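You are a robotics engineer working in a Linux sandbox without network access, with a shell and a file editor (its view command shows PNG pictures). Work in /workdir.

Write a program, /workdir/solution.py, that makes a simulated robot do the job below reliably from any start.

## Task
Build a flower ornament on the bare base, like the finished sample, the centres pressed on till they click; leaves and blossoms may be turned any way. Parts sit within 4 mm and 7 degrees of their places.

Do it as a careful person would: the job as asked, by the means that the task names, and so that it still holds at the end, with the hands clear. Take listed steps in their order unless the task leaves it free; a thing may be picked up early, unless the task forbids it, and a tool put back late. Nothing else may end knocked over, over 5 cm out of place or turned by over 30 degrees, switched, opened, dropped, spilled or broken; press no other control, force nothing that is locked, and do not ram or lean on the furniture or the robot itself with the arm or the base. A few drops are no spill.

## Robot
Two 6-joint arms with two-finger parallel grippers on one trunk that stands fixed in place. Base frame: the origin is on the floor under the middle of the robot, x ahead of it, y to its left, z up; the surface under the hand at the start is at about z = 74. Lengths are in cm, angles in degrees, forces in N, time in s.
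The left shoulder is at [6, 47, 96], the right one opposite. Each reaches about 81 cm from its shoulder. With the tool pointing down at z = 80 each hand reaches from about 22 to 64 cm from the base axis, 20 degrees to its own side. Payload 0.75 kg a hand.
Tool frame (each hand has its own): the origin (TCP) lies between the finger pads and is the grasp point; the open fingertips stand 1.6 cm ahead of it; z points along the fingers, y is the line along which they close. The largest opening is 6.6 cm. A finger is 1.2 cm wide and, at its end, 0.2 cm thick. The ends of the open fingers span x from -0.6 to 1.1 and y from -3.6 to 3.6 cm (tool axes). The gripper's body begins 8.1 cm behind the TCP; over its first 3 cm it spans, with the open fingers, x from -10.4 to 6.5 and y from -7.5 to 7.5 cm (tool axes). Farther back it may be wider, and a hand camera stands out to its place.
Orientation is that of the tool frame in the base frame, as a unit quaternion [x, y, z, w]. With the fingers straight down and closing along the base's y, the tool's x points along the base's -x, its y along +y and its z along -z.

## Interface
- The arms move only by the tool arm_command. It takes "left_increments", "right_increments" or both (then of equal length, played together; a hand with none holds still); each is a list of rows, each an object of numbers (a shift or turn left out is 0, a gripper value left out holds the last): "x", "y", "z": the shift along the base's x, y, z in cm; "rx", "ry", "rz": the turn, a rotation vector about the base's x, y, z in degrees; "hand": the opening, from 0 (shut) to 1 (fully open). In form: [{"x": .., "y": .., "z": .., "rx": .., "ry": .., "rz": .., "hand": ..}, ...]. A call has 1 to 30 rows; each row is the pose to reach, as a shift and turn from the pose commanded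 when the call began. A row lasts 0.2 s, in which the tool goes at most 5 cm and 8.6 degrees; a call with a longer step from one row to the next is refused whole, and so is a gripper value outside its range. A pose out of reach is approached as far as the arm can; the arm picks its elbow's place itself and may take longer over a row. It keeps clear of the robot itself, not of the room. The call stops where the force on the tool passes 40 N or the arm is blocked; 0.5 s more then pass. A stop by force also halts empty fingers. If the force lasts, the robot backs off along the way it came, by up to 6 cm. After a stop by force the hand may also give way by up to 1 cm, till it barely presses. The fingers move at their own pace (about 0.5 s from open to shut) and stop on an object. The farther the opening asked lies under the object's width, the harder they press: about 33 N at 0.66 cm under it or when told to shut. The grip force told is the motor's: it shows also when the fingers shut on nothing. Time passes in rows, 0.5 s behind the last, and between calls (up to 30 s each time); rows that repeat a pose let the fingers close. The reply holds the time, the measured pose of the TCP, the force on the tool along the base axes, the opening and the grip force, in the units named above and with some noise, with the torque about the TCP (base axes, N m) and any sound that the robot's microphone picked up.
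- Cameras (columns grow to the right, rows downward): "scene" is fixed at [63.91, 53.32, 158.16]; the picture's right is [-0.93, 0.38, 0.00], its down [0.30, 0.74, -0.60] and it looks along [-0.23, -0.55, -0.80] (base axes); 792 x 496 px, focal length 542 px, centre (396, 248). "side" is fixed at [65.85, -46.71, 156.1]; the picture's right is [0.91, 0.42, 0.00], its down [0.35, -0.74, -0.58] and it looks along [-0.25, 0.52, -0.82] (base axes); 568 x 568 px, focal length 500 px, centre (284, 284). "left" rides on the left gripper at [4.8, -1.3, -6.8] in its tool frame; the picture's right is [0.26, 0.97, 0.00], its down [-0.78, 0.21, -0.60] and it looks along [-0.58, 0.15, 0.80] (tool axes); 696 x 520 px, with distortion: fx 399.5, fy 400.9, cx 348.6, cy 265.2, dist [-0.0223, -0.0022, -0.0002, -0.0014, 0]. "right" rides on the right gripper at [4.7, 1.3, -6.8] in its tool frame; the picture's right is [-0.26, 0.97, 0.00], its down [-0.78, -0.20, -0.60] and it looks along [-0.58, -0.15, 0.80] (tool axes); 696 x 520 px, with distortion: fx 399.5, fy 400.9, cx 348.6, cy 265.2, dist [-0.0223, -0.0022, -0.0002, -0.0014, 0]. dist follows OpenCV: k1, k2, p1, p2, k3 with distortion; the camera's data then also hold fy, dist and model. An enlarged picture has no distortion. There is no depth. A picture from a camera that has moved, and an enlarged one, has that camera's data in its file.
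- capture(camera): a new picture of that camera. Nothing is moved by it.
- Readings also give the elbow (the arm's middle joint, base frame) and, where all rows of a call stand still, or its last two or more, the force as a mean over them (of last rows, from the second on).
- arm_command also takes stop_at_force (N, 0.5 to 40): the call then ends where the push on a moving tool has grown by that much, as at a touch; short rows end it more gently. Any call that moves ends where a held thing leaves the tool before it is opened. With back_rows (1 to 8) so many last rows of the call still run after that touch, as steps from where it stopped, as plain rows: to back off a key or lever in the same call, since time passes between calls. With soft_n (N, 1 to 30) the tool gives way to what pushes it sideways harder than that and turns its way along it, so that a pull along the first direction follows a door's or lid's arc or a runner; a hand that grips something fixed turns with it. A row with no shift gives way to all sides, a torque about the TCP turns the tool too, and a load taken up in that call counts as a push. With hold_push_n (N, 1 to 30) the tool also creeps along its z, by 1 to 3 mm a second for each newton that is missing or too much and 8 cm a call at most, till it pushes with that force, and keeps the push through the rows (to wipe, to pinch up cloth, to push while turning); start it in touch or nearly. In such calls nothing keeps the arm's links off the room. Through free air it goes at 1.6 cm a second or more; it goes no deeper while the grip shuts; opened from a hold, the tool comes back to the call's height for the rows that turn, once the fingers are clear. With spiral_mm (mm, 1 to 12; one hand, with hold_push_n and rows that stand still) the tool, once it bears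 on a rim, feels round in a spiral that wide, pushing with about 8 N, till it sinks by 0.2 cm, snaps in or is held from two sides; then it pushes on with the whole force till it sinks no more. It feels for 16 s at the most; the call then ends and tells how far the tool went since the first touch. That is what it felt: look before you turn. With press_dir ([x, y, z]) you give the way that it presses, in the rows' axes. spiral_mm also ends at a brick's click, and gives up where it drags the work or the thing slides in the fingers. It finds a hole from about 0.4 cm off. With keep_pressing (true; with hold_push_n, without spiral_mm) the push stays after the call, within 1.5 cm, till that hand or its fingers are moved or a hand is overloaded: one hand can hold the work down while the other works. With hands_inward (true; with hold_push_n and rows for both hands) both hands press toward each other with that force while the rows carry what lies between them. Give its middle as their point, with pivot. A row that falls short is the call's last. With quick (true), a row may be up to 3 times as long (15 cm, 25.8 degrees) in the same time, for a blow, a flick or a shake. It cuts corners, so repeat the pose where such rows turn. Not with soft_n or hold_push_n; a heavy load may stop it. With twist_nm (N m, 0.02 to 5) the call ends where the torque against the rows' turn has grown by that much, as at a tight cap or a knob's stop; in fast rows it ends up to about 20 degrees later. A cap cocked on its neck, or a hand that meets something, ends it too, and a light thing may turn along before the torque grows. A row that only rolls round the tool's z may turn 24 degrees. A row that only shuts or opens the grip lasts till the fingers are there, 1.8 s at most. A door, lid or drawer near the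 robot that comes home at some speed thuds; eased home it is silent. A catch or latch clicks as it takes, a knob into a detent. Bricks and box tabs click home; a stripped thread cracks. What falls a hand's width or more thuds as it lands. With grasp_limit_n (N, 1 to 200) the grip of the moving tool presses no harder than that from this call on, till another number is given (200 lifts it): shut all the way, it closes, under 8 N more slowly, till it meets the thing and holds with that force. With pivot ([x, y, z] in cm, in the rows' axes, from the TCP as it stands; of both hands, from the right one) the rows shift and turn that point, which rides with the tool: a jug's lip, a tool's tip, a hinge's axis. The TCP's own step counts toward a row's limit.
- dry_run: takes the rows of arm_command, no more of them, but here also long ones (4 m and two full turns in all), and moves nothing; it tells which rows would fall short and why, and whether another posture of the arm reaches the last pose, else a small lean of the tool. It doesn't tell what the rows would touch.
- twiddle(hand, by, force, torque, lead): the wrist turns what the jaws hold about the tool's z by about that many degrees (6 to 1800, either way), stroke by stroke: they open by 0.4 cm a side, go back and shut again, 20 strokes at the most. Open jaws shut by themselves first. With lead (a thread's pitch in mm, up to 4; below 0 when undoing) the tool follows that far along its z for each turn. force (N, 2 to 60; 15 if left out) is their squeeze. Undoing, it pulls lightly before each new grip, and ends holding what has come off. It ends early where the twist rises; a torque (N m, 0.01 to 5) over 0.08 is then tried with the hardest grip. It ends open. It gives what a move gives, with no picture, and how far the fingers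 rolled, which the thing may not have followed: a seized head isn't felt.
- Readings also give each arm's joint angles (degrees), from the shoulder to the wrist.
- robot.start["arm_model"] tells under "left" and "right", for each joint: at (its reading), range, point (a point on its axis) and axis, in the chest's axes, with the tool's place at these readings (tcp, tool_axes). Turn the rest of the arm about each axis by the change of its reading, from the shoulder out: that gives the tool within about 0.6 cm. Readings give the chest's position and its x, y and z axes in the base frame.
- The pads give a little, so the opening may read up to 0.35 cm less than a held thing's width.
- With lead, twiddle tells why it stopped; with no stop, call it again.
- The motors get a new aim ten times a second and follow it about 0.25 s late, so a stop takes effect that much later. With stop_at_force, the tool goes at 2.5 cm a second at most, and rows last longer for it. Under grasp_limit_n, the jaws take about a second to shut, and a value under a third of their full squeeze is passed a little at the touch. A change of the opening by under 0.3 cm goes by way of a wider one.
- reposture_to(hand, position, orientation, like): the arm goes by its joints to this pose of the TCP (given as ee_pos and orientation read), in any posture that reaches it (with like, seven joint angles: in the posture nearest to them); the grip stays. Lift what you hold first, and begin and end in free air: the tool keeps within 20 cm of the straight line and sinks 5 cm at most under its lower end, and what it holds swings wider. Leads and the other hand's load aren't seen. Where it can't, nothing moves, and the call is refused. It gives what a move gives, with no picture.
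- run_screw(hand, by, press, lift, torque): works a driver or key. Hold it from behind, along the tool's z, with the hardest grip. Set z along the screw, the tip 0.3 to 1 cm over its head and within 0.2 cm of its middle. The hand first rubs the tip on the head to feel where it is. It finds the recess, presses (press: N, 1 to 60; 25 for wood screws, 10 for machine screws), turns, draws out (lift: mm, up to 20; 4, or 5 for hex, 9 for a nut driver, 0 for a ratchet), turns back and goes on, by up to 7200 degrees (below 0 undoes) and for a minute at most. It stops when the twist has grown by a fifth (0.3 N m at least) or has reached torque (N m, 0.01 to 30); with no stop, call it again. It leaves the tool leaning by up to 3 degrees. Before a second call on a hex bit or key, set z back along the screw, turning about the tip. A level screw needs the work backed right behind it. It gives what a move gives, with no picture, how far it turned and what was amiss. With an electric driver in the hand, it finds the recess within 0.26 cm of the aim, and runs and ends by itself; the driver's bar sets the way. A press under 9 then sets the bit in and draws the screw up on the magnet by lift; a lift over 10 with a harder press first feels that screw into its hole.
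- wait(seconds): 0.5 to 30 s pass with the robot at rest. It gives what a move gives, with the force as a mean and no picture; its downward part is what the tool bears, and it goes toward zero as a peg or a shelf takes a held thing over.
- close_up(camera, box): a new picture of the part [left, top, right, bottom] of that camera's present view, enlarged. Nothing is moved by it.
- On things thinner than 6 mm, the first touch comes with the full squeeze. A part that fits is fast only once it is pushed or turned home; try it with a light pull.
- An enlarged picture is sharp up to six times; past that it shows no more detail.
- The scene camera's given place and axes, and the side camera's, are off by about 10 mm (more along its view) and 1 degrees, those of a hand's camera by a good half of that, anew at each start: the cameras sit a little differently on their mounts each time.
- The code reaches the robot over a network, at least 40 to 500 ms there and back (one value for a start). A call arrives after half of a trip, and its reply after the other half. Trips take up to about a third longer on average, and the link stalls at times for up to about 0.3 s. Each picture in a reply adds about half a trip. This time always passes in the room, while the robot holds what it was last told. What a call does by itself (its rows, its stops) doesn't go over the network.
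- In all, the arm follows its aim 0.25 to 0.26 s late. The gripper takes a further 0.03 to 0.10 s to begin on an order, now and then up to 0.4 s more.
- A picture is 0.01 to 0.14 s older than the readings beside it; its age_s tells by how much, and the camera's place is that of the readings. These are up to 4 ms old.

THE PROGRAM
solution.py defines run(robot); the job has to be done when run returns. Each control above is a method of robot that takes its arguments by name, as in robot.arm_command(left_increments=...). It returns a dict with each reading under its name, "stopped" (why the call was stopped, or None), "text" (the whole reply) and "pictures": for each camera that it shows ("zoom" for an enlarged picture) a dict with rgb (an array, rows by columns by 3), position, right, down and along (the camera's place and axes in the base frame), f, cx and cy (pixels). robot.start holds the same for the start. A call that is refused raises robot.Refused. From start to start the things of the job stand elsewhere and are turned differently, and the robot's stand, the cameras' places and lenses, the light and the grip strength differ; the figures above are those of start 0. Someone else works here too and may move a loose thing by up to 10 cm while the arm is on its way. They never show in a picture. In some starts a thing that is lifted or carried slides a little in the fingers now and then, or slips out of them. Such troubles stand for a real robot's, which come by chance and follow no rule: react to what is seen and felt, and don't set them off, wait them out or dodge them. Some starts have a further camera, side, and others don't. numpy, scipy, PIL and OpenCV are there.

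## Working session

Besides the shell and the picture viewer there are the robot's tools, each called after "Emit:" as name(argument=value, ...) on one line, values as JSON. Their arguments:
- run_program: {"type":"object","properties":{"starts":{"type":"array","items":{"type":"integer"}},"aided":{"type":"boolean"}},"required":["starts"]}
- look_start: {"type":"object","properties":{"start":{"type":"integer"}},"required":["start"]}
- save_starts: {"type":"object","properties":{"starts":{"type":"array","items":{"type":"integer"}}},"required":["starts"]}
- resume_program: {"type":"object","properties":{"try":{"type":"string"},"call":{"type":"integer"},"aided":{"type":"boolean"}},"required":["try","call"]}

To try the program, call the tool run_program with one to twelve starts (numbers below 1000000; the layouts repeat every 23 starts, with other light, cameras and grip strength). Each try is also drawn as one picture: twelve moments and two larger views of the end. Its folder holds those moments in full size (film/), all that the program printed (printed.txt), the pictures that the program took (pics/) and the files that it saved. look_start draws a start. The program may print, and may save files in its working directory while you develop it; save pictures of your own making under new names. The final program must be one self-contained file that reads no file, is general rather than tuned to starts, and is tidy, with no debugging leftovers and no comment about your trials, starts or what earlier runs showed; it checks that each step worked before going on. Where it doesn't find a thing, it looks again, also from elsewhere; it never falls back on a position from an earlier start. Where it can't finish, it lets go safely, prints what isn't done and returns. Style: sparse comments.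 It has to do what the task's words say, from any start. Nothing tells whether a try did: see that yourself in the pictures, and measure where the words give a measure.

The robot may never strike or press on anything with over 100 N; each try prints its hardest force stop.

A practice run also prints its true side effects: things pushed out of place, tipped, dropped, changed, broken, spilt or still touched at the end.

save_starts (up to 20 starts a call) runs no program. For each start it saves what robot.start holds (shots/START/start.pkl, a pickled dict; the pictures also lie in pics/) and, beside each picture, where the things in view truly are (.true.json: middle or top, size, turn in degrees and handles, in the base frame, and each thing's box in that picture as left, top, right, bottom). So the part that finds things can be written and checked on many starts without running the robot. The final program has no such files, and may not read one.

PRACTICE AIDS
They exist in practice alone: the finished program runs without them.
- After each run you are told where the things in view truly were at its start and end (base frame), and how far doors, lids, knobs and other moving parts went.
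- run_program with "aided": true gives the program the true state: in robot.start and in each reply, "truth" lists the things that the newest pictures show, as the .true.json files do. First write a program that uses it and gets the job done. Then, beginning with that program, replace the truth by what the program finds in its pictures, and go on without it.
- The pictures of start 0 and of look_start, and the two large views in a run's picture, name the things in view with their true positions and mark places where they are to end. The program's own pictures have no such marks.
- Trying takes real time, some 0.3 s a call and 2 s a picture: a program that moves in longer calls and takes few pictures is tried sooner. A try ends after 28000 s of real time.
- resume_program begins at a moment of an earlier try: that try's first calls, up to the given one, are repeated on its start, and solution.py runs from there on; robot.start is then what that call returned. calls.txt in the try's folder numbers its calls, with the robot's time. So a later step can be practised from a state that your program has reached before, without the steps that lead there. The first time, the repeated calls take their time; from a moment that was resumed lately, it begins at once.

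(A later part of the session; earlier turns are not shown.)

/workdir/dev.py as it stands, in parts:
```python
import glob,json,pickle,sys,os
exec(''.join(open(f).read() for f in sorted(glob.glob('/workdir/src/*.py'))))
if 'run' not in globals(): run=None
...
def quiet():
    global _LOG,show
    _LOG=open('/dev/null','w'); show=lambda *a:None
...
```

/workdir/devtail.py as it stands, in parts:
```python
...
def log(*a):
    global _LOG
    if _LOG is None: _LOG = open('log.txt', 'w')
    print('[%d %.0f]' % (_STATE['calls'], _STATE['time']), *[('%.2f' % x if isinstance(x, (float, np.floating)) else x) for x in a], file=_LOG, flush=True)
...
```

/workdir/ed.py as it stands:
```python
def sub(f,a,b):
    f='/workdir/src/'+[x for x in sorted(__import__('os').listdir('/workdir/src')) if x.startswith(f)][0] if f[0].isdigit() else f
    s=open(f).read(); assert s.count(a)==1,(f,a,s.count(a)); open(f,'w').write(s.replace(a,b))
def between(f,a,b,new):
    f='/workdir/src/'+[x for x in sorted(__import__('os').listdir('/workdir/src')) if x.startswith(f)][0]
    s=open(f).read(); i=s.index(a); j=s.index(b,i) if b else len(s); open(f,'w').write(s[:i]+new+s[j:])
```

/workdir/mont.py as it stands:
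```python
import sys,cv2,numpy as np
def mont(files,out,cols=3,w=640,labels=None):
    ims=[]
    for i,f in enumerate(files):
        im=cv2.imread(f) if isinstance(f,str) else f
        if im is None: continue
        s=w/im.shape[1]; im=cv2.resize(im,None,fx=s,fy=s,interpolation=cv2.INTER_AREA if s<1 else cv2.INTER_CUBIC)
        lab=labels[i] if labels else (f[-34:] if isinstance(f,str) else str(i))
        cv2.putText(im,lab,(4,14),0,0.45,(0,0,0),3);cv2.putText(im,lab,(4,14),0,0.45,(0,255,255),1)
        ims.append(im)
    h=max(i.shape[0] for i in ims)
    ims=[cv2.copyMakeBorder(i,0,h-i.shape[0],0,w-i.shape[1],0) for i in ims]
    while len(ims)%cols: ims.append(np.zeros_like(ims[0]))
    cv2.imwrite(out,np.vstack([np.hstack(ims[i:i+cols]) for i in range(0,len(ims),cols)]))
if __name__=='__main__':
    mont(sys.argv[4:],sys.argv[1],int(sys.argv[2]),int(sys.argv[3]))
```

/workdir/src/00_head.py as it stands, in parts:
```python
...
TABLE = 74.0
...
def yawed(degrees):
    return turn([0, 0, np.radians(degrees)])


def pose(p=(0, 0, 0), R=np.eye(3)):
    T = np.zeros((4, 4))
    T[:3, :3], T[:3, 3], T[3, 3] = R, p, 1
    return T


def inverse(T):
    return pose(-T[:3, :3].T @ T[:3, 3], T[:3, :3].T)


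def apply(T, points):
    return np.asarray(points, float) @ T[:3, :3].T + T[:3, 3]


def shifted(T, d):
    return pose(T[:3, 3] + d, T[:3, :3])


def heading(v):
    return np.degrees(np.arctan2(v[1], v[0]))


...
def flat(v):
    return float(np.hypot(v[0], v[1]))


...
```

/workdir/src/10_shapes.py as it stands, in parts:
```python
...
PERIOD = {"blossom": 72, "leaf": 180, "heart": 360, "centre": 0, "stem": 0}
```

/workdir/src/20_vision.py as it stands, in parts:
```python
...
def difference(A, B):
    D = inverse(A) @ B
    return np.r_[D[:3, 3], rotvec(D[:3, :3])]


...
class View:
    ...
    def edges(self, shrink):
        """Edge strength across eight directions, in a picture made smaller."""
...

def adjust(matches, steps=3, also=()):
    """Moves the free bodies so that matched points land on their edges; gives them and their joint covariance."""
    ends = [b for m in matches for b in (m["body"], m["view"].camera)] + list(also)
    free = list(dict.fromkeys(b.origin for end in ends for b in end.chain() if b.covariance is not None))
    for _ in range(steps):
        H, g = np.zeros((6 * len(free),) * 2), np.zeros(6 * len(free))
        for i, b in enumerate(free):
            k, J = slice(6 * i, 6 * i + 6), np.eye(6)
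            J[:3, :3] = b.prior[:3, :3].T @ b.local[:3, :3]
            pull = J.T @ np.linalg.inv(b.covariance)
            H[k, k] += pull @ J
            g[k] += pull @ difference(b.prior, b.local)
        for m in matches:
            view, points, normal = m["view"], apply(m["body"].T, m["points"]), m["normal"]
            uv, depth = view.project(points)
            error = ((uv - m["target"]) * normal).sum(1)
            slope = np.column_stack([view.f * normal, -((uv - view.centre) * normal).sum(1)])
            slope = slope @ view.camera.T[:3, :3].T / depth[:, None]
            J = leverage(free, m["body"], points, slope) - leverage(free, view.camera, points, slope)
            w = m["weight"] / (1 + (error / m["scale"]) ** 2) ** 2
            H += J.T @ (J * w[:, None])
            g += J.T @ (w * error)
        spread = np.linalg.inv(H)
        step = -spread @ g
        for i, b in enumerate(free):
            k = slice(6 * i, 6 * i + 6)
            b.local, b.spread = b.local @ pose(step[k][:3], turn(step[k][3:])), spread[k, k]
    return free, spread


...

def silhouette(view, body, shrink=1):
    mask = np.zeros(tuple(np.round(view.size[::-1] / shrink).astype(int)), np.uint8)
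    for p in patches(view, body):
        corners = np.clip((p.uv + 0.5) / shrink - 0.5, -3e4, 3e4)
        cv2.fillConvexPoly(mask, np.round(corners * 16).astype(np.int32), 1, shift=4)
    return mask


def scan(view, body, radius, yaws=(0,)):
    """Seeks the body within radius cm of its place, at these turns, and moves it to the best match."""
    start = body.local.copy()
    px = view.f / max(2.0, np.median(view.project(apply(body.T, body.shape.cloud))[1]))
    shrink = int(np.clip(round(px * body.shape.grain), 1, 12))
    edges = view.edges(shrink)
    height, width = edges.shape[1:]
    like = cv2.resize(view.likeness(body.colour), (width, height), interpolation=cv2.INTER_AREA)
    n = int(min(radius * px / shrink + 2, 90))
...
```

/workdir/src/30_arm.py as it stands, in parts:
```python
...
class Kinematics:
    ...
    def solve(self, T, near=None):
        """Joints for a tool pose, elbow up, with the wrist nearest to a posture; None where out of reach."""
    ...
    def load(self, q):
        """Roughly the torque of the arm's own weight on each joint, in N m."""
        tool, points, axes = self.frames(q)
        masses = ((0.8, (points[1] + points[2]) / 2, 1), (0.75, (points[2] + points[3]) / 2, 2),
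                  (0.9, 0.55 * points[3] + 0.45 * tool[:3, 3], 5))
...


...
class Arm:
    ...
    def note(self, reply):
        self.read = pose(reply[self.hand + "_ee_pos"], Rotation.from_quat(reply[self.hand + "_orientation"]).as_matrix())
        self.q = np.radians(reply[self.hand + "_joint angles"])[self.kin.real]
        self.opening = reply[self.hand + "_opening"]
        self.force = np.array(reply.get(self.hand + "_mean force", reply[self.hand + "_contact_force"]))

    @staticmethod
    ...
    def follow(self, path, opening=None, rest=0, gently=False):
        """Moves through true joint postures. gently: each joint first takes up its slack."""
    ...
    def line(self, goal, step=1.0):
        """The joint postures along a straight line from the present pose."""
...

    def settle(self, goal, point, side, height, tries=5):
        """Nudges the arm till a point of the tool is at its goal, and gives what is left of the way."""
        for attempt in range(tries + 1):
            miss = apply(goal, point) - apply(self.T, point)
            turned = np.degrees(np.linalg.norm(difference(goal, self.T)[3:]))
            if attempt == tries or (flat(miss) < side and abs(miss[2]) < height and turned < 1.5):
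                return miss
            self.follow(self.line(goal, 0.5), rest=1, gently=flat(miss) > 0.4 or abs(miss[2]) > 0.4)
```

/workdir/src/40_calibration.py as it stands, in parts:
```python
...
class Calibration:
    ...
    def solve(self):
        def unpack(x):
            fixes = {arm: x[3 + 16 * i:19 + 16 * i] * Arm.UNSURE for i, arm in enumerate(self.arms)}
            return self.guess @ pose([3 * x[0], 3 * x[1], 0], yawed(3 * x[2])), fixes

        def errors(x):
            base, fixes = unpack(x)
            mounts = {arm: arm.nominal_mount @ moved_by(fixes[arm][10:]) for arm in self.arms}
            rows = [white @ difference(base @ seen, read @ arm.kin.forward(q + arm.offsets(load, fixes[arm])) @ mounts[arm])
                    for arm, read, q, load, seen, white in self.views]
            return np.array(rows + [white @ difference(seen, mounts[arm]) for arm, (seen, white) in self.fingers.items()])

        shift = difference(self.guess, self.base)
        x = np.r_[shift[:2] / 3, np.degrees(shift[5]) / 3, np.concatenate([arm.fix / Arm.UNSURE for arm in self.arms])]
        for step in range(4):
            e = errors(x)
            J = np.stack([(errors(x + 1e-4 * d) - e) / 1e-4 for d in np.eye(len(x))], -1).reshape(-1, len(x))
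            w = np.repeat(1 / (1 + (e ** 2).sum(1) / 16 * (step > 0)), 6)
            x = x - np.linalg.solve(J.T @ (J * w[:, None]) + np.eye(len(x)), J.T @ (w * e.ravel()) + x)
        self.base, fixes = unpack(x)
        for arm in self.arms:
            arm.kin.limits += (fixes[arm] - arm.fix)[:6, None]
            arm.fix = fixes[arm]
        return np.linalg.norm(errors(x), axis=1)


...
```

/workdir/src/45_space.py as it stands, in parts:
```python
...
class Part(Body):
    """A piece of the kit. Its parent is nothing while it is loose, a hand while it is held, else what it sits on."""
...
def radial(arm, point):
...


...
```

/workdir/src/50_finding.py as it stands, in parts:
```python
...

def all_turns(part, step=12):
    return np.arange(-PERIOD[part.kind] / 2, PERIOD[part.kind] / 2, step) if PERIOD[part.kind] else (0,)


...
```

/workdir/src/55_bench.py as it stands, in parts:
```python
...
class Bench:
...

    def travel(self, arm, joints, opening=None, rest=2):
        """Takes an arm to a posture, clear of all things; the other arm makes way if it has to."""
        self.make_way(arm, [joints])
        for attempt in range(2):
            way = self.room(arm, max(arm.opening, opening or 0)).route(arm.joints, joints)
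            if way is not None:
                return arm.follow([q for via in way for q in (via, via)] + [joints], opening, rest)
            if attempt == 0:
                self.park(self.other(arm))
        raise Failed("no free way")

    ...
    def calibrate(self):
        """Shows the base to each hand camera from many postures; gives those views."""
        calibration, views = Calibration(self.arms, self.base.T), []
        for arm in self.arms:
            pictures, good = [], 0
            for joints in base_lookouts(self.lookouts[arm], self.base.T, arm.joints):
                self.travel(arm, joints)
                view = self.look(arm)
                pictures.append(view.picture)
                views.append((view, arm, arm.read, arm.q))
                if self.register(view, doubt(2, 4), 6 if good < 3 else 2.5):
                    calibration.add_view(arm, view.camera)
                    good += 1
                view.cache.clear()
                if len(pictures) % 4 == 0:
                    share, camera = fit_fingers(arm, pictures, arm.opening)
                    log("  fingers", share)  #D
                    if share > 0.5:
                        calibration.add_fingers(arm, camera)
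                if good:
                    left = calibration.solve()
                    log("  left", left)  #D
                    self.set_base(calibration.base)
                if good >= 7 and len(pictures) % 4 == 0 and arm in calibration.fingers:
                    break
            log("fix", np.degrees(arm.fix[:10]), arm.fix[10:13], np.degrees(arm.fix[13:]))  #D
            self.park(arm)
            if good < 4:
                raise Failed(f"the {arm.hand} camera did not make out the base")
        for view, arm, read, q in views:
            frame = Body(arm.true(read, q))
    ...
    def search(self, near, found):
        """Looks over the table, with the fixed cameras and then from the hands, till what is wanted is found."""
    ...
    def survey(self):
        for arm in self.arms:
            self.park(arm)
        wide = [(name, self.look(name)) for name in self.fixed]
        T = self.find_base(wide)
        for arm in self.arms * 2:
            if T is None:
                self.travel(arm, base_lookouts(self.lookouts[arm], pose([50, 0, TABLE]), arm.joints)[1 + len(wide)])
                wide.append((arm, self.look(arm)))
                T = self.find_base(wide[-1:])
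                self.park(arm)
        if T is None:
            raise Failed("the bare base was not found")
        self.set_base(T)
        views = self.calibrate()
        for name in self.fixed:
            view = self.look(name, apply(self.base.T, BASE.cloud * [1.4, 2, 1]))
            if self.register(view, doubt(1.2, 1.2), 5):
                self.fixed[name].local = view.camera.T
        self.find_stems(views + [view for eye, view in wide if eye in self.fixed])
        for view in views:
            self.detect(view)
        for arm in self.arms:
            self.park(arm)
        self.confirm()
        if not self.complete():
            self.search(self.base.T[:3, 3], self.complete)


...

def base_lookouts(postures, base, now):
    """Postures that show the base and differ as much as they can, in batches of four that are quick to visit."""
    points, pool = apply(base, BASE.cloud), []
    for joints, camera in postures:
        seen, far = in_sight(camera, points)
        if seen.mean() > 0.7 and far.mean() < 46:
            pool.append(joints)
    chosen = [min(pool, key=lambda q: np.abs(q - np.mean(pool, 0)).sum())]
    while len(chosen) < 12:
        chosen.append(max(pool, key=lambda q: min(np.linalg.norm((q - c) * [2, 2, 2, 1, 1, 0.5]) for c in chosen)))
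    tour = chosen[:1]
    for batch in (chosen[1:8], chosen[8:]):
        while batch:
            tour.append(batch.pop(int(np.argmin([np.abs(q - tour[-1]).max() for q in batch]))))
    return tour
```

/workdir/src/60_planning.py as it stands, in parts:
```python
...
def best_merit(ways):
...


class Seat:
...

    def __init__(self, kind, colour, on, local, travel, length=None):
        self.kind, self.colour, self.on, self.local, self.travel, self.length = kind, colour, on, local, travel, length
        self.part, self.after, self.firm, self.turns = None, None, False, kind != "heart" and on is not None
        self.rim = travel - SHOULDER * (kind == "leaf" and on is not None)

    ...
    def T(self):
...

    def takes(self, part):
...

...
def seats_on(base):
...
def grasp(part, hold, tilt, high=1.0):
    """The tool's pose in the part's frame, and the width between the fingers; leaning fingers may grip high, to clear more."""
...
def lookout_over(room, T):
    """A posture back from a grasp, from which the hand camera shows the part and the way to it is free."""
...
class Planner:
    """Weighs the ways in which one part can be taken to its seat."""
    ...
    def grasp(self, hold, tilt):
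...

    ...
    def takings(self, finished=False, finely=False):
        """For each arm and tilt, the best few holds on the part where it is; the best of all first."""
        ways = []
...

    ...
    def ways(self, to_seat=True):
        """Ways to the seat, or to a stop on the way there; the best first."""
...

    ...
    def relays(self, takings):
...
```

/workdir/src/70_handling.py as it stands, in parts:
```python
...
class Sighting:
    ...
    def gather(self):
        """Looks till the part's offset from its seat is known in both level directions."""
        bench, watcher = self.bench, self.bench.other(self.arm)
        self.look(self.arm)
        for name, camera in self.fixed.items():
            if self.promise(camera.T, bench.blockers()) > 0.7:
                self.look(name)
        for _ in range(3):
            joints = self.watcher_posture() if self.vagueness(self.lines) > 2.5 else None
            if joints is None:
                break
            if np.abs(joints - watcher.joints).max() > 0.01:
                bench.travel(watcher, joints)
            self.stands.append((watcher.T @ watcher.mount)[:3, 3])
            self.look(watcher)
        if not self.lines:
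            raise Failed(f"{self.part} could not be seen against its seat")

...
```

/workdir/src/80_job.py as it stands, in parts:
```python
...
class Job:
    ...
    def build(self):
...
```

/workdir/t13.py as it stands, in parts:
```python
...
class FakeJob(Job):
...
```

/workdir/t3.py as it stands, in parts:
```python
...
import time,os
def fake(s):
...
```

View /workdir/o.png

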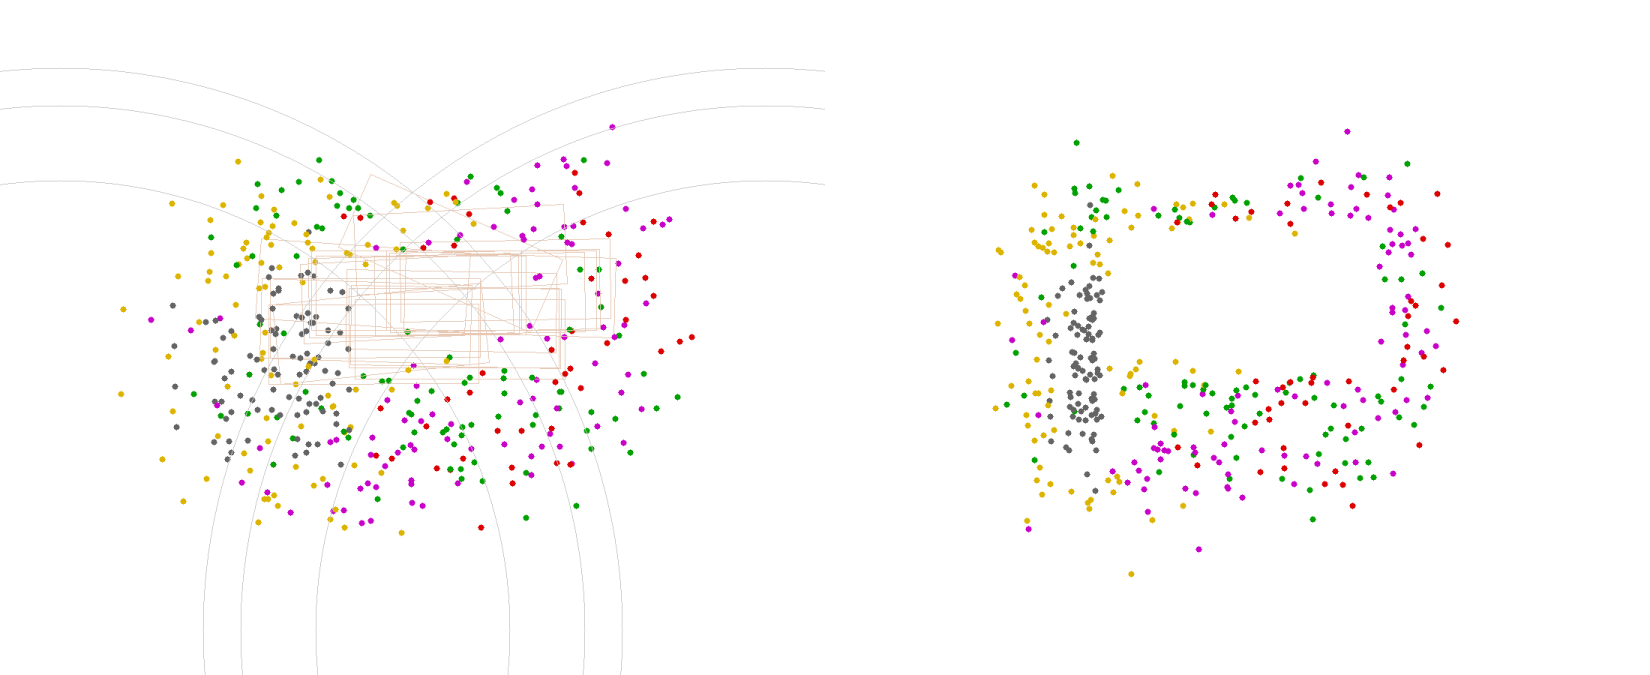

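```bash
cd /workdir && cat > t40.py <<'E'
from t3 import *
import dev
dev.quiet()
C=pickle.load(open('centres.pkl','rb'))
def full(l):
    b=fake(l); b.parts=[p for p in b.parts if p.kind!='centre']+[Part('centre','yellow',None,pose([*c,74])) for c in C[l]]
    return b
if __name__=='__main__':
  kind=sys.argv[1]; rng=np.random.default_rng(int(sys.argv[2])); N=int(sys.argv[3]); lo=float(sys.argv[4]); B={}
  n=0; t0=time.time()
  while n<N:
    l=int(rng.integers(23)); b=B.get(l) or B.setdefault(l,full(l))
    part=[p for p in b.parts if p.kind==kind][0]; keep=part.local.copy()
    for _ in range(3000):
        p=np.array([rng.uniform(45,75),rng.uniform(-35,35),74]); far=min(flat(p-a.kin.shoulder) for a in b.arms)
        def gap(body,half): return np.hypot(*np.maximum(np.abs(apply(inverse(body.T),p)[:2])-half,0))
        g=3 if kind=='centre' else 4.8
        if lo<far<72.6 and gap(b.base,[14,5.3])>g and gap(b.rack,[10.8,2.2])>g and (not b.sample or gap(b.sample[0],[14,5.3])>g) and min(flat(q.T[:3,3]-p) for q in b.parts if q is not part)>g+1.7: break
    else: continue
    n+=1
    part.local=pose(p,yawed(rng.uniform(0,360))); seat=next(x for x in seats_on(b.base) if x.takes(part))
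    out=[]
    for step in range(5):
        pl=Planner(b,part,seat); W=pl.ways(to_seat=kind=='heart')
        if not W: out.append('NONE'); break
        w=W[0]
        if isinstance(w,Drag): out.append('drag%.1f'%w.merit); part.local=shifted(part.local,w.shift)
        else: out.append('take%d:%.1f'%(w.tilt,best_merit(pl.takings()))); break
    print(kind,l,p[:2].round(1),'far %.1f gap %.1f'%(far,gap(b.base,[14,5.3])),*out,flush=True)
    part.local=keep
E
(timeout 560 python3 t40.py centre 1 60 68 > a.txt; ) & (timeout 560 python3 t40.py leaf 1 40 68 > b.txt); wait; sort -k6 -n a.txt | awk '{print}' | grep -E "NONE|:-[3-9]"; wc -l a.txt b.txt; grep -E "NONE|drag|:-[3-9]" b.txt
```

```text
centre 6 [61.7  5.2] far 69.6 gap 9.8 NONE
centre 4 [64.1  5.6] far 71.3 gap 8.4 take42:-3.9
centre 4 [62.4  2.9] far 71.6 gap 6.7 take42:-3.2
centre 7 [64.3  4.4] far 72.2 gap 7.2 NONE
  60 a.txt
  40 b.txt
 100 total
leaf 7 [64.6 -4.8] far 72.2 gap 6.8 drag-4.0 drag-2.8 take37:-2.6
leaf 16 [61.7  5.2] far 69.7 gap 5.1 drag-3.2 take32:-2.9
leaf 18 [72.9 26.1] far 70.1 gap 27.6 NONE
leaf 9 [70.5 14.8] far 72.1 gap 17.5 drag-2.0 take32:-1.8
leaf 13 [63.  -3.5] far 71.7 gap 6.6 drag-2.9 take37:-2.5
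```

```bash
cd /workdir && cat > t41.py <<'E'
from t40 import *
kind,l,x,y=sys.argv[1],int(sys.argv[2]),float(sys.argv[3]),float(sys.argv[4])
b=full(l); p=[p for p in b.parts if p.kind==kind][0]; p.local=pose([x,y,74]); print('base',b.base.T[:2,3],'sample',b.sample[0].T[:2,3] if b.sample else None,'rack',b.rack.T[:2,3])
seat=next(x for x in seats_on(b.base) if x.takes(p)); pl=Planner(b,p,seat); T=pl.takings(); print(T[:2]); print('relays',pl.relays(T)[:1])
for arm in b.arms:
    room=b.room(arm,3.3,[p],alone=True); print(arm.hand)
    for tilt in range(20,56,4):
        row=[]
        for side in (-20,0,20):
            ins,w=grasp(p,(radial(arm,p.T[:3,3])+side-heading(p.T[:3,0]),0,0),tilt); q=arm.kin.solve(p.T@ins)
            if q is None: continue
            row.append('%d sh%.1f %s lookout %s'%(side,np.degrees(q[1]),why(room,q,True),lookout_over(room,p.T@ins) is not None))
        if row: print(tilt,' | '.join(row))
E
python3 t41.py centre 6 61.7 5.2; python3 t41.py centre 7 64.3 4.4; python3 t41.py leaf 18 72.9 26.1 | head -12; (timeout 500 python3 t40.py heart 1 40 68 > a.txt; ) & (timeout 500 python3 t40.py blossom 1 40 68 > b.txt); wait; wc -l a.txt b.txt; grep -hE "NONE|drag|:-[3-9]" a.txt b.txt
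```

```text
base [46.4 -5.8] sample [69.5 -2. ] rack [51. 14.]
[]
relays []
left
28 0 sh73.8 clear -0.65 box 17 gap -0.40 ball [59.1 13.9 83.4  0.9] floor box 10 1.24 lookout False
32 -20 sh71.3 clear -1.65 box 16 gap -1.30 ball [53.7 14.  89.9  0.6] floor box 10 0.99 lookout False | 0 sh67.9 clear -1.41 box 16 gap -1.30 ball [53.7 14.  89.9  0.6] floor box 10 0.99 lookout False | 20 sh71.3 clear -1.23 box 14 gap -1.23 ball [59.1 13.9 83.4  0.9] floor box 10 1.33 lookout False
36 -20 sh67.5 clear -2.33 box 17 gap -1.30 ball [59.1 13.9 83.4  0.9] floor box 10 0.71 lookout False | 0 sh64.7 clear -2.12 box 14 gap -1.30 ball [59.1 13.9 83.4  0.9] floor box 10 0.71 lookout False | 20 sh67.5 clear -1.23 box 14 gap -1.23 ball [59.1 13.9 83.4  0.9] floor box 19 1.01 lookout False
40 -20 sh65.2 clear -2.64 box 16 gap -1.51 ball [53.7 14.  85.4  0.9] floor box 19 0.36 lookout False | 0 sh62.5 clear -2.38 box 16 gap -1.55 ball [53.7 14.  85.4  0.9] floor box 19 0.36 lookout False | 20 sh65.2 clear -1.23 box 14 gap -1.23 ball [59.1 13.9 83.4  0.9] floor box 19 0.36 lookout False
44 -20 sh63.4 clear -2.27 box 16 gap -1.60 ball [53.7 14.  85.4  0.9] floor box 19 -0.14 lookout False | 0 sh60.9 clear -2.02 box 16 gap -1.60 ball [53.7 14.  85.4  0.9] floor box 19 0.07 lookout False | 20 sh63.4 clear -1.23 box 14 gap -1.23 ball [59.1 13.9 83.4  0.9] floor box 19 -0.14 lookout False
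48 -20 sh62.4 clear -1.60 box 16 gap -1.60 ball [53.7 14.  85.4  0.9] floor box 19 -0.76 lookout False | 0 sh59.8 clear -1.60 box 16 gap -1.60 ball [53.7 14.  85.4  0.9] floor box 19 -0.04 lookout False | 20 sh62.4 clear -1.23 box 14 gap -1.23 ball [59.1 13.9 83.4  0.9] floor box 19 -0.76 lookout False
52 -20 sh61.9 clear -1.60 box 16 gap -1.60 ball [53.7 14.  85.4  0.9] floor box 19 -1.46 lookout False | 0 sh59.4 clear -1.60 box 16 gap -1.60 ball [53.7 14.  85.4  0.9] floor box 19 -0.12 lookout False | 20 sh61.9 clear -1.23 box 19 gap -1.23 ball [51.9  6.9 77.   0. ] floor box 19 -1.46 lookout False
right
base [ 52.6 -12.4] sample [77.   3.5] rack [43.    9.82]
[Way(merit=np.float64(-1.8070020348946776), arm=<dev.Arm object at 0x7fca4b28d6a0>, hold=(312, 0.0, 0.0), tilt=43, to=None)]
relays [Way(merit=np.float64(-3.4129336797561205), arm=<dev.Arm object at 0x7fca4b28d6a0>, hold=(312, 0.0, 0.0), tilt=43, to=<dev.Seat object at 0x7fca4b2ece10>)]
left
36 0 sh76.4 clear 0.12 box 16 gap 0.12 ball [51.1  9.4 87.9  0.6] floor box 19 1.01 lookout True
40 -20 sh76.1 clear 2.04 box 14 gap 2.04 ball [51.1  9.4 83.4  0.9] floor box 19 2.19 lookout False | 0 sh70.8 clear -0.55 box 16 gap -0.55 ball [51.1  9.4 87.9  0.6] floor box 19 0.40 lookout False | 20 sh76.1 clear -1.77 box 16 gap -1.00 ball [51.1  9.4 87.9  0.6] floor box 19 0.36 lookout False
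44 -20 sh71.6 clear 1.70 box 14 gap 1.70 ball [51.1  9.4 83.4  0.9] floor box 19 2.06 lookout False | 0 sh67.7 clear -0.77 box 16 gap -0.55 ball [51.1  9.4 86.9  0.6] floor box 19 0.22 lookout False | 20 sh71.6 clear -2.44 box 16 gap -1.30 ball [51.1  9.4 86.9  0.6] floor box 19 -0.14 lookout False
48 -20 sh69.3 clear 1.32 box 14 gap 1.32 ball [51.1  9.4 81.7  0.6] floor box 19 1.95 lookout False | 0 sh65.8 clear -1.01 box 16 gap -0.55 ball [51.1  9.4 84.8  0.6] floor box 19 0.06 lookout False | 20 sh69.3 clear -3.40 box 16 gap -1.30 ball [45.7  9.7 89.9  0.6] floor box 19 -0.54 lookout False
52 -20 sh68.1 clear 0.95 box 14 gap 0.95 ball [51.1  9.4 80.7  0.6] floor box 19 1.54 lookout False | 0 sh64.8 clear -0.88 box 16 gap -0.85 ball [51.1  9.4 83.4  0.9] floor box 19 -0.06 lookout False | 20 sh68.1 clear -4.22 box 16 gap -1.60 ball [51.1  9.4 83.4  0.9] floor box 19 -0.68 lookout False
right
base [46.3 -5.5] sample [71.  7.] rack [39.6 15.1]
[Way(merit=np.float64(-0.9340094969494052), arm=<dev.Arm object at 0x7f0a9451d6a0>, hold=(346, 0.0, -0.15), tilt=42, to=None), Way(merit=np.float64(-1.1158355696558473), arm=<dev.Arm object at 0x7f0a9451d6a0>, hold=(346, 0.0, -0.15), tilt=37, to=None)]
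relays []
left
32 0 sh71.6 clear 1.47 box 7 gap 1.91 ball [72.8 20.9 77.   0. ] floor box 9 1.83 lookout True
36 -20 sh70.7 clear 1.60 box 7 gap 2.21 ball [71.6 21.  77.   0. ] floor box 9 1.90 lookout True | 0 sh67.3 clear 1.60 box 7 gap 1.95 ball [71.6 21.  77.   0. ] floor box 9 1.88 lookout True | 20 sh70.7 clear 0.66 box 11 gap 0.83 ball [69.3 21.2 77.   0. ] floor box 11 0.66 lookout True
40 -20 sh67.5 clear 1.77 box 7 gap 2.37 ball [70.5 21.1 77.   0. ] floor box 9 2.07 lookout True | 0 sh64.6 clear 1.77 box 7 gap 1.99 ball [71.6 21.  77.   0. ] floor box 9 1.92 lookout True | 20 sh67.5 clear 0.64 box 11 gap 0.75 ball [69.3 21.2 77.   0. ] floor box 11 0.64 lookout True
44 -20 sh65.6 clear 1.79 box 7 gap 2.45 ball [70.5 21.1 77.   0. ] floor box 9 2.23 lookout True | 0 sh62.9 clear 1.79 box 9 gap 2.03 ball [69.3 21.2 77.   0. ] floor box 9 1.90 lookout True | 20 sh65.6 clear 0.42 box 13 gap 0.67 ball [68.1 21.3 77.   0. ] floor box 13 0.42 lookout True
48 -20 sh64.5 clear 1.76 box 7 gap 2.53 ball [70.5 21.1 77.   0. ] floor box 19 1.78 lookout True | 0 sh61.8 clear 1.76 box 9 gap 2.03 ball [69.3 21.2 77.   0. ] floor box 19 1.78 lookout True | 20 sh64.5 clear 0.36 box 11 gap 0.54 ball [68.1 21.3 77.   0. ] floor box 13 0.36 lookout True
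52 -20 sh63.9 clear 1.43 box 7 gap 2.62 ball [70.5 21.1 77.   0. ] floor box 19 1.08 lookout True | 0 sh61.2 clear 1.43 box 9 gap 2.03 ball [69.3 21.2 77.   0. ] floor box 19 1.08 lookout True | 20 sh63.9 clear 0.29 box 13 gap 0.29 ball [66.9 21.4 77.   0. ] floor box 13 0.34 lookout True
right
  40 a.txt
  40 b.txt
  80 total
heart 17 [61.  -4.5] far 69.6 gap 5.1 take37:-3.1
blossom 7 [68.7 18.1] far 69.1 gap 19.8 NONE
blossom 12 [56.4  0.3] far 68.8 gap 5.2 drag-1.9 take37:-1.7
blossom 17 [61.  -4.5] far 69.6 gap 5.1 drag-2.8 take37:-2.4
blossom 19 [ 73.7 -29.1] far 70.0 gap 18.3 NONE
blossom 0 [74.3 22.5] far 72.5 gap 19.8 NONE
blossom 19 [67.6  9.9] far 71.9 gap 14.4 NONE
blossom 13 [63.  -3.5] far 71.7 gap 6.6 drag-1.5 take37:-1.1
```

```bash
cd /workdir && cat > t42.py <<'E'
from t40 import *
from t13 import FakeJob
def synth(seed,lo=66,k=2):
    rng=np.random.default_rng(seed); l=int(rng.integers(23)); b=full(l)
    loose=[p for p in b.parts if not p.length]
    for p in loose: p.local=pose(p.T[:3,3],yawed(rng.uniform(0,360)))
    moved=[]
    for i in rng.choice(len(loose),k,replace=False):
        part=loose[i]; kind=part.kind
        for _ in range(3000):
            p=np.array([rng.uniform(45,73),rng.uniform(-30,30),74]); far=min(flat(p-a.kin.shoulder) for a in b.arms)
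            def gap(body,half): return np.hypot(*np.maximum(np.abs(apply(inverse(body.T),p)[:2])-half,0))
            g=3 if kind=='centre' else 4.8
            if lo<far<72.6 and g<gap(b.base,[14,5.3])<16 and gap(b.rack,[10.8,2.2])>g and (not b.sample or gap(b.sample[0],[14,5.3])>g) and min(flat(q.T[:3,3]-p) for q in b.parts if q is not part)>g+1.7:
                part.local=pose(p,yawed(rng.uniform(0,360))); moved.append((kind,p[:2].round(1).tolist())); break
    for a in b.arms: a.kin.limits[1]+=np.radians(rng.normal()*0.3)
    return l,b,moved
if __name__=='__main__':
  for s in range(int(sys.argv[1]),int(sys.argv[2])):
    l,b,moved=synth(s); t=time.time(); j=FakeJob(b); j.troubles=(); j.out=[]; j.build()
    print(s,'L',l,moved,'%.0fs'%(time.time()-t),' '.join(o for o in j.out if '>' in o or float(o.split(':')[1].rstrip('>'))<-2.5),'LEFT',[(str(p),p.T[:2,3].round().tolist()) for p in b.parts if p.seat is None and any(x.part is None and x.takes(p) and (x.after is None or x.after.part) for x in j.seats)],flush=True)
E
(OMP_NUM_THREADS=1 python3 t42.py 0 40 > a.txt 2>&1 ) & (OMP_NUM_THREADS=1 python3 t42.py 40 80 > b.txt 2>&1 ); wait; cat a.txt b.txt | grep -v "LEFT \[\]"
```

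```text
Still running in the background as job /tmp/bash_jobs.1000/b2f8326532d1 (pid 10250).
```

```bash
cd /workdir && cat > t43.py <<'E'
import glob,re,sys
for d in sorted(sum([glob.glob(g) for g in sys.argv[1:]],[])):
    try: L=open(d+'/log.txt').read().splitlines()
    except: continue
    for i,l in enumerate(L):
        if 'FAILED' in l and ('left the tool' in l or 'not in the fingers' in l or 'slipped' in l):
            m=[x for x in L[:i] if ' MOVE ' in x][-1]; name=re.search(r'MOVE (drag )?the (.*?) \[',m).group(2)
            nxt=[k for k in range(i,len(L)) if ' MOVE ' in L[k] and name in L[k]]
            sp=[x for x in L[i:nxt[0] if nxt else None] if 'spot the '+name in x]
            best=max(sp,key=lambda x:float(x.split()[-1])) if sp else ''
            print(d[5:],l.split(']')[0],name,re.search(r'\[([^\]]*)\] \S+ (left|right)',m).group(1),'| tool' if 'tool' in l else '| fingers','thud' if any('thud' in x for x in L[i-2:i+2]) else '','->',best.split(name)[-1])
E
python3 t43.py 'runs/02[1-58]_*'; cat a.txt b.txt | wc -l; cat a.txt b.txt | grep -v "LEFT \[\]"
```

```text
022_start12 [199 417 white blossom  53.17 -16.15  74.   | tool  ->  [ 53.48 -15.45  75.47] -35.00 0.95 11.42 0.95
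022_start16 [58 133 red heart 61.52 -7.91 73.98 | tool  ->  [51.79 -6.47 77.58] 49.79 0.17 15.67 0.95
022_start18 [297 554 pink blossom 30.05  5.84 74.   | fingers  ->  [30.68  7.3  75.45] -41.81 0.72 17.11 0.99
022_start20 [503 923 purple blossom  37.16 -15.84  74.01 | tool  ->  [44.39 -7.11 77.14] 3.56 61.10 19.28 0.90
022_start21 [54 128 red heart 62.58 -2.35 73.97 | fingers  ->  [64.87 -1.35 74.57] 28.02 0.15 17.47 0.93
022_start21 [275 579 yellow centre 23.14 19.33 74.   | fingers  ->  [22.23 19.92 74.69] -0.00 0.01 19.42 1.00
022_start22 [133 262 yellow centre 64.83 -4.25 74.01 | tool  ->  [64.48 -4.93 74.68] -0.00 0.03 34.62 0.76
022_start22 [166 349 yellow centre 64.47 -4.91 73.98 | fingers  ->  [42.63 -4.66 74.71] -0.00 0.02 14.26 0.79
023_start20 [233 476 blue blossom 34.19  1.53 74.02 | tool  ->  [33.68  0.95 74.57] 13.22 0.58 18.32 0.98
025_start19 [365 771 13.6 cm stem 51.53 10.47 74.8  | fingers  -> 
025_start30 [235 481 white blossom  68.19 -20.64  73.99 | tool  ->  [ 64.44 -20.77  74.51] -35.62 0.19 20.26 0.82
025_start34 [72 177 red heart  29.13 -12.72  74.   | tool  ->  [ 30.77 -11.95  74.89] 71.83 1.09 10.79 0.99
025_start34 [412 859 yellow centre 27.47 21.23 74.   | fingers  ->  [27.28 21.64 74.7 ] 0.00 0.02 16.17 1.00
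025_start34 [843 1704 blue blossom 33.82 -5.18 74.02 | tool  ->  [33.51 -4.8  74.54] 13.26 0.25 11.15 0.90
025_start43 [57 129 red heart  55.16 -30.86  74.   | tool  ->  [ 54.48 -31.4   74.75] -60.73 1.43 16.58 0.96
025_start43 [644 1255 blue blossom 34.19  1.55 74.01 | tool  ->  [34.38  9.76 74.55] -26.10 0.12 16.95 0.87
025_start44 [594 1226 green leaf  37.35 -19.43  74.01 | tool  ->  [ 38.58 -17.18  74.44] -75.14 0.50 17.56 1.00
028_start46 [220 394 white blossom  39.8  -16.12  73.98 | tool  ->  [ 32.79 -12.42  74.52] 15.06 0.76 21.73 0.89
028_start51 [556 1247 blue blossom  30.91 -11.99  74.02 | tool  ->  [31.26 -8.46 74.55] 29.78 0.47 16.09 0.96
028_start53 [125 299 green leaf  62.93 -13.83  74.01 | tool  ->  [ 64.27 -13.54  74.46] -0.27 0.41 16.81 1.00
028_start63 [455 818 purple blossom  45.05 -20.84  74.02 | tool  -> 
028_start64 [519 922 blue blossom 32.36 -4.17 74.02 | tool  ->  [36.33 -5.79 75.21] -41.29 0.56 15.05 0.89
40
```

```bash
cd /workdir && awk -F'[][ ]' '$2>=450 && $2<=475' runs/028_start63/log.txt | cut -c1-200 | head -30; sleep 500; cat a.txt b.txt | wc -l; cat a.txt b.txt | grep -v "LEFT \[\]"
```

```text
[450 810]   dip 0.60 [-0.04 -0.17  0.6 ] trim [-0.05  0.1  -0.18] [1.3 0.4 1.4]
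[451 810]   sight right [ 0.99 18.92] 18.80 [0. 1.] [0.   4.33] True off [-0.08 -0.12  2.68] hand [ 0.   -0.01  0.01 -0.22  0.24  0.14] lean [-0.6  1. ]
[452 810]   sight scene [ 1.   10.55] 10.55 [0.93 0.94] [ 8.91 12.61] True off [-0.03 -0.16  2.48] hand [ 0.   -0.    0.   -0.11  0.03 -0.  ] lean [-0.62  1.06]
[453 813]   dip 0.50 [-0.03 -0.03  0.74] trim [-0.06  0.11 -0.31] [0.8 0.8 0.9]
[454 816]   dip -0.50 [ 0.11 -0.01 -0.55] trim [-0.06  0.11 -0.31] [1.  1.1 0.7]
[455 818]   ! right stopped in row 6 (right hand): the held thing left the tool; the commanded pose is now the measured one stopped in row 6 (right hand): the held thing left the tool; the commanded p
[455 818] FAILED in insertion the right arm was stopped: stopped in row 6 (right hand): the held thing left the tool; the commanded pose is now the measured one
[460 823]   inspect 0.99 17.45 0.04 lean [-0.7   0.91] [-0.55  0.56] [ 0.99 17.45  1.   14.  ]
[460 823] MOVE the yellow centre [24.05 18.29 73.99] -2.17 right (120, 0.0, 0.0) 48 to the centre on the 13.6 cm stem
[462 832]   locate centre [24.17 18.13 73.96] 0.00 1.00 6.36 1.00 lean 0.11 anchor [-0.28  0.   -0.22]
[464 835]   locate centre [24.19 18.11 73.96] 0.00 1.00 6.66 1.00 lean 0.19 anchor [-0.27  0.   -0.22]
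[466 839]   at part [0.05 0.04 0.07]
[469 842]   hold 1.75 [-0.04 -0.    0.15  0.16 -0.27 -0.  ] [0.84 0.82 0.77]
[471 847]   hold 1.75 [ 0.   -0.01 -0.03  0.21  0.04 -0.13] [0.77 0.74 0.68]
[472 847]   sight right [0.76 4.55] 3.46 [0.96 0.   1.  ] [ 1.93  0.   10.07] True off [ 0.22 -0.22  2.53] hand [-0.    0.    0.    0.15  0.04 -0.14] lean [ 0.05 -0.51]
[473 847]   sight scene [0.97 4.18] 4.08 [0.99 0.87 1.  ] [ 7.39 10.2  16.46] True off [ 0.11 -0.23  2.55] hand [ 0.   -0.04  0.02  0.27  0.25 -0.35] lean [-0.44  0.37]
[474 847]   sight side [1.   3.69] 3.69 [1.   0.87 0.99] [ 8.08  6.7  15.06] True off [ 0.14 -0.22  2.56] hand [-0.   -0.04  0.02  0.5   0.25 -0.29] lean [-0.28 -0.09]
[475 851]   dip 0.65 [0.15 0.11 0.81] trim [ 0.08 -0.14 -0.14] [0.4 0.8 0.5]
57
69 L 1 [('blossom', [68.6, -12.4]), ('centre', [61.3, 0.2])] 42s lL37@180:-2.9> LEFT [('the yellow centre', [61.0, 0.0])]
```

```bash
cd /workdir && cat a.txt b.txt | wc -l; cat a.txt b.txt | grep -v "LEFT \[\]"; cat > lint.py <<'E'
import ast,glob,collections,re
src=''.join(open(f).read() for f in sorted(glob.glob('/workdir/src/*.py')))
src=''.join(l for l in src.splitlines(True) if not l.rstrip().endswith('#D'))
t=ast.parse(src)
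loads=collections.Counter()
for n in ast.walk(t):
    if isinstance(n,ast.Name) and isinstance(n.ctx,ast.Load): loads[n.id]+=1
    if isinstance(n,ast.Attribute) and isinstance(n.ctx,ast.Load): loads[n.attr]+=1
    if isinstance(n,ast.keyword): loads['kw:'+str(n.arg)]+=1
for n in ast.walk(t):
    if isinstance(n,(ast.FunctionDef,ast.ClassDef)) and not loads[n.name] and not n.name.startswith('__'): print('unused def',n.name)
    if isinstance(n,ast.Attribute) and isinstance(n.ctx,ast.Store) and not loads[n.attr]: print('unused attr',n.attr,n.lineno)
    if isinstance(n,(ast.Import,ast.ImportFrom)):
        for a in n.names:
            if not loads[a.asname or a.name]: print('unused import',a.name)
    if isinstance(n,ast.FunctionDef):
        L={x.id for x in ast.walk(n) if isinstance(x,ast.Name) and isinstance(x.ctx,ast.Load)}
        S={x.id for x in ast.walk(n) if isinstance(x,ast.Name) and isinstance(x.ctx,ast.Store)}|{a.arg for a in n.args.args}
        u=S-L-{'_','self'}
        if u: print('unused local in',n.name,u)
for n in t.body:
    if isinstance(n,ast.Assign):
        for x in ast.walk(n):
            if isinstance(x,ast.Name) and isinstance(x.ctx,ast.Store) and not loads[x.id]: print('unused global',x.id)
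import builtins
defined={x.id for x in ast.walk(t) if isinstance(x,ast.Name) and isinstance(x.ctx,ast.Store)}|{n.name for n in ast.walk(t) if isinstance(n,(ast.FunctionDef,ast.ClassDef,ast.ExceptHandler))}|{a.arg for a in ast.walk(t) if isinstance(a,ast.arg)}|{a.asname or a.name for a in ast.walk(t) if isinstance(a,ast.alias)}|set(dir(builtins))
print('undefined',{x.id for x in ast.walk(t) if isinstance(x,ast.Name)}-defined)
# defaults never overridden, returns never used
calls=collections.defaultdict(list); bare=collections.Counter()
for n in ast.walk(t):
    if isinstance(n,ast.Call): calls[getattr(n.func,'id',getattr(n.func,'attr',None))].append(n)
    if isinstance(n,ast.Expr) and isinstance(n.value,ast.Call): bare[getattr(n.value.func,'id',getattr(n.value.func,'attr',None))]+=1
for c in [t]+[n for n in t.body if isinstance(n,ast.ClassDef)]:
  for n in c.body:
    if isinstance(n,ast.FunctionDef):
        name=c.name if n.name=='__init__' else n.name
        A=[a.arg for a in n.args.args if a.arg!='self']; D=A[len(A)-len(n.args.defaults):] if n.args.defaults else []
        for d in D:
            if not any(len(k.args)>A.index(d) or any(isinstance(a,ast.Starred) for a in k.args) or any(w.arg==d for w in k.keywords) for k in calls[name]): print('default never given',name,d)
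        if calls[name] and bare[name]==len(calls[name]) and any(isinstance(x,ast.Return) and x.value is not None for x in ast.walk(n)): print('return unused',name)
print('lines',len(src.splitlines()),'longest',sorted(len(l) for l in src.splitlines())[-10:], 'over 140:',sum(len(l)>140 for l in src.splitlines()))
E
python3 lint.py
```

```text
59
69 L 1 [('blossom', [68.6, -12.4]), ('centre', [61.3, 0.2])] 42s lL37@180:-2.9> LEFT [('the yellow centre', [61.0, 0.0])]
unused def silhouette
unused local in base_lookouts {'now'}
unused local in calibrate {'left'}
unused attr force 729
unused global _
unused global _
unused global _
unused global _
unused global _
unused global _
unused global _
undefined set()
default never given adjust steps
default never given adjust also
return unused adjust
default never given silhouette shrink
default never given all_turns step
return unused settle
default never given travel rest
return unused travel
return unused move
lines 2523 longest [141, 142, 143, 143, 143, 145, 147, 150, 152, 152] over 140: 12
```

```bash
cd /workdir && mkdir -p old && cp -r src old/src_028 && python3 - <<'E'
from ed import *
between('20','def silhouette(','def scan(','')
sub('20','''def adjust(matches, steps=3, also=()):
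    """Moves the free bodies so that matched points land on their edges; gives them and their joint covariance."""
    ends = [b for m in matches for b in (m["body"], m["view"].camera)] + list(also)
''','''def adjust(matches):
    """Moves the free bodies so that matched points land on their edges."""
    ends = [b for m in matches for b in (m["body"], m["view"].camera)]
''')
sub('20','for _ in range(steps):','for _ in range(3):')
sub('20','''spread[k, k]
    return free, spread
''','''spread[k, k]
''')
sub('50','''def all_turns(part, step=12):
    return np.arange(-PERIOD[part.kind] / 2, PERIOD[part.kind] / 2, step)''','''def all_turns(part):
    return np.arange(-PERIOD[part.kind] / 2, PERIOD[part.kind] / 2, 12)''')
between('30','    def settle(',None,'''    def settle(self, goal, point, side, height, tries=5):
        """Nudges the arm till a point of the tool is this near to its goal, sideways and in height."""
        for _ in range(tries):
            miss = apply(goal, point) - apply(self.T, point)
            turned = np.degrees(np.linalg.norm(difference(goal, self.T)[3:]))
            if flat(miss) < side and abs(miss[2]) < height and turned < 1.5:
                break
            self.follow(self.line(goal, 0.5), rest=1, gently=flat(miss) > 0.4 or abs(miss[2]) > 0.4)
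''')
sub('30','''reply[self.hand + "_contact_force"]))
''','''reply[self.hand + "_contact_force"]))  #D
''')
sub('55','def travel(self, arm, joints, opening=None, rest=2):','def travel(self, arm, joints, opening=None):')
sub('55','''                return arm.follow([q for via in way for q in (via, via)] + [joints], opening, rest)
''','''                arm.follow([q for via in way for q in (via, via)] + [joints], opening, rest=2)
                return
''')
sub('55','def base_lookouts(postures, base, now):','def base_lookouts(postures, base):')
sub('55','self.base.T, arm.joints):','self.base.T):')
sub('55','pose([50, 0, TABLE]), arm.joints)[','pose([50, 0, TABLE]))[')
sub('55','''                    left = calibration.solve()
                    log("  left", left)  #D
''','''                    calibration.solve()
''')
sub('40','''        return np.linalg.norm(errors(x), axis=1)
''','''        log("  left", np.linalg.norm(errors(x), axis=1))  #D
''')
E
python3 lint.py; python3 - <<'E'
import glob
for f in sorted(glob.glob('/workdir/src/*.py')):
    for i,l in enumerate(open(f)):
        if len(l.rstrip())>134 and not l.rstrip().endswith('#D'): print(f[13:15],i+1,len(l),l.rstrip())
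E
```

```text
unused global _
unused global _
unused global _
unused global _
unused global _
unused global _
unused global _
undefined set()
return unused move
lines 2513 longest [141, 142, 143, 143, 143, 145, 147, 150, 152, 152] over 140: 12
10 69 142                  [ring(0.641, 0.942, n=24)], [(x, y, 0.5, 0.55) for x, y in ((0, 0.6), (0, -0.6), (1.2, 0), (-1.2, 0), (2.3, 0), (-2.3, 0))])
10 104 151     for x0, x1, y0, y1, z0, z1, pad in ((-0.3, 1.0, 0, 0.45, 0.9, 1.6, 0), (-0.65, 1.15, 0.05, 0.8, 0, 0.9, 0), (-1.05, 1.35, 0.15, 1.2, -1, 0, 0.05),
10 109 153               (-3, -4.5, -12.5, 3.3, 4.5, -9, 0.4), (2, eye - 0.5, -8.4, 4.5, eye + 0.5, -7.7, 0.3), (5.4, eye - 0.4, -7.6, 5.4, eye + 0.4, -7.6, 1.35)]
10 139 138 SHAPES = {**{length: stem_shape(length) for length in LENGTHS}, "blossom": blossom_shape(), "leaf": leaf_shape(), "heart": heart_shape(),
20 75 138             self.cache["hsv"] = np.stack([cv2.split(cv2.cvtColor(rgb, cv2.COLOR_RGB2HSV)) for rgb in (self.rgb, self.balanced(True))], 1)
45 52 142             + [(0.3, s * (arm.opening / 2 + 0.55 * r), z, r) for s in (1, -1) for z, r in ((1, 0.7), (-0.4, 1.2), (-2.4, 1.9), (-5.2, 2.8))])
45 116 146             path.append(max(path[-1] + steps, key=lambda q: 0.3 * kin.forward(q)[2, 3] - 4 * np.exp(-self.clearance(q)) + 0.1 * ease(kin, q, 0)))
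50 29 137         return cv2.boxFilter(np.float32(layer), -1, (2 * half + 1,) * 2, normalize=False, borderType=cv2.BORDER_CONSTANT) if half else 0
50 31 137     return (total(values * seen, outer) - total(values * seen, inner)) / np.maximum(total(seen, outer) - total(seen, inner), 0.5 * area)
50 96 138         lit_around = np.max([np.roll(frame_mean(light, seen, 0, 3), np.int32(17 * toward(a)[:2]), (0, 1)) for a in range(0, 360, 45)], 0)
55 217 144         return [sort for sort, count in KIT.items() if count > sum(p.sort == sort and (p.score > least or bool(p.parent)) for p in self.parts)]
55 253 136                 poses = self.poses_at(view, sort, spot) if tried < 3 and all(p.score <= SURE for p in self.rivals(sort, place)) else []
55 267 137                 if part.score <= SURE and not hidden(View(self.lenses[eye], self.fixed[eye], 1, self.blockers()), part, place[None])[0]:
55 415 144     for far, side, height, tilt, turned in itertools.product(range(26, 70, 8), range(-10, 101, 12), (97, 104), (-20, 0, 20, 40), (-35, 0, 35)):
60 21 136     """A place for a part: its pose on the base, on a stem's seat or on the table, how far it slides on, and how far in a close fit."""
60 86 148     low, more = {"centre": (0.38, 0.12 + 0.22 * ramp(tilt, 41, 45)), "heart": (0.35, 0.23), "blossom": (0.25, 0.2), "leaf": (0.16, 0.1)}[part.kind]
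60 162 143             ways += [Way(value, arm, hold, tilt, None) for value, hold in sorted(found, reverse=True)[:6 if self.part.kind == "heart" else 1]]
60 185 140             if segment_distance(others[:, :3] * [1, 1, 0], place * [1, 1, 0], (place + shift) * [1, 1, 0]).min() < part.shape.radius + 1.2:
60 187 137             hooks = ranked(self.hooking(arm, radial(arm, place) + side - heading(part.T[:3, 0]), tilt, shift) for arm in self.bench.arms
60 202 142         last = ranked(Way(self.putting(arm, hold, tilt, self.seat) + hold[2] + liking, arm, hold, tilt, self.seat) for arm in self.bench.arms
60 218 153             stops = [Seat("stem", "green", bench.base, pose([*hole, FOOT]), BASE_TOP - FOOT, part.length) for hole, n, _ in FLOWERS if n != part.length]
60 232 137     gap = np.array([(np.linalg.norm(balls[:, :2] - spot[:2], axis=1) - balls[:, 3]).min() for spot in grid]) - min(part.shape.radius, 3)
60 233 144     worth = np.where(gap > min(1, gap.max() - 1), np.minimum(gap, 3.5) - 0.1 * np.linalg.norm((grid[:, :2] - [30, 0]) * [0.7, 1], axis=1), -99)
70 97 141     if np.linalg.norm(change * [1, 1, 1, 4, 4, 4]) > 1.8 or ease(arm.kin, joints, 8) < NEVER or room.clearance(joints, working=True) < -0.3:
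70 364 141         fit([(view, body) for view in views for body in bodies + [bench.base] * (seat.on is bench.base)], (0.5, 0.3, 0.2, 0.12, 0.08, 0.05))
```

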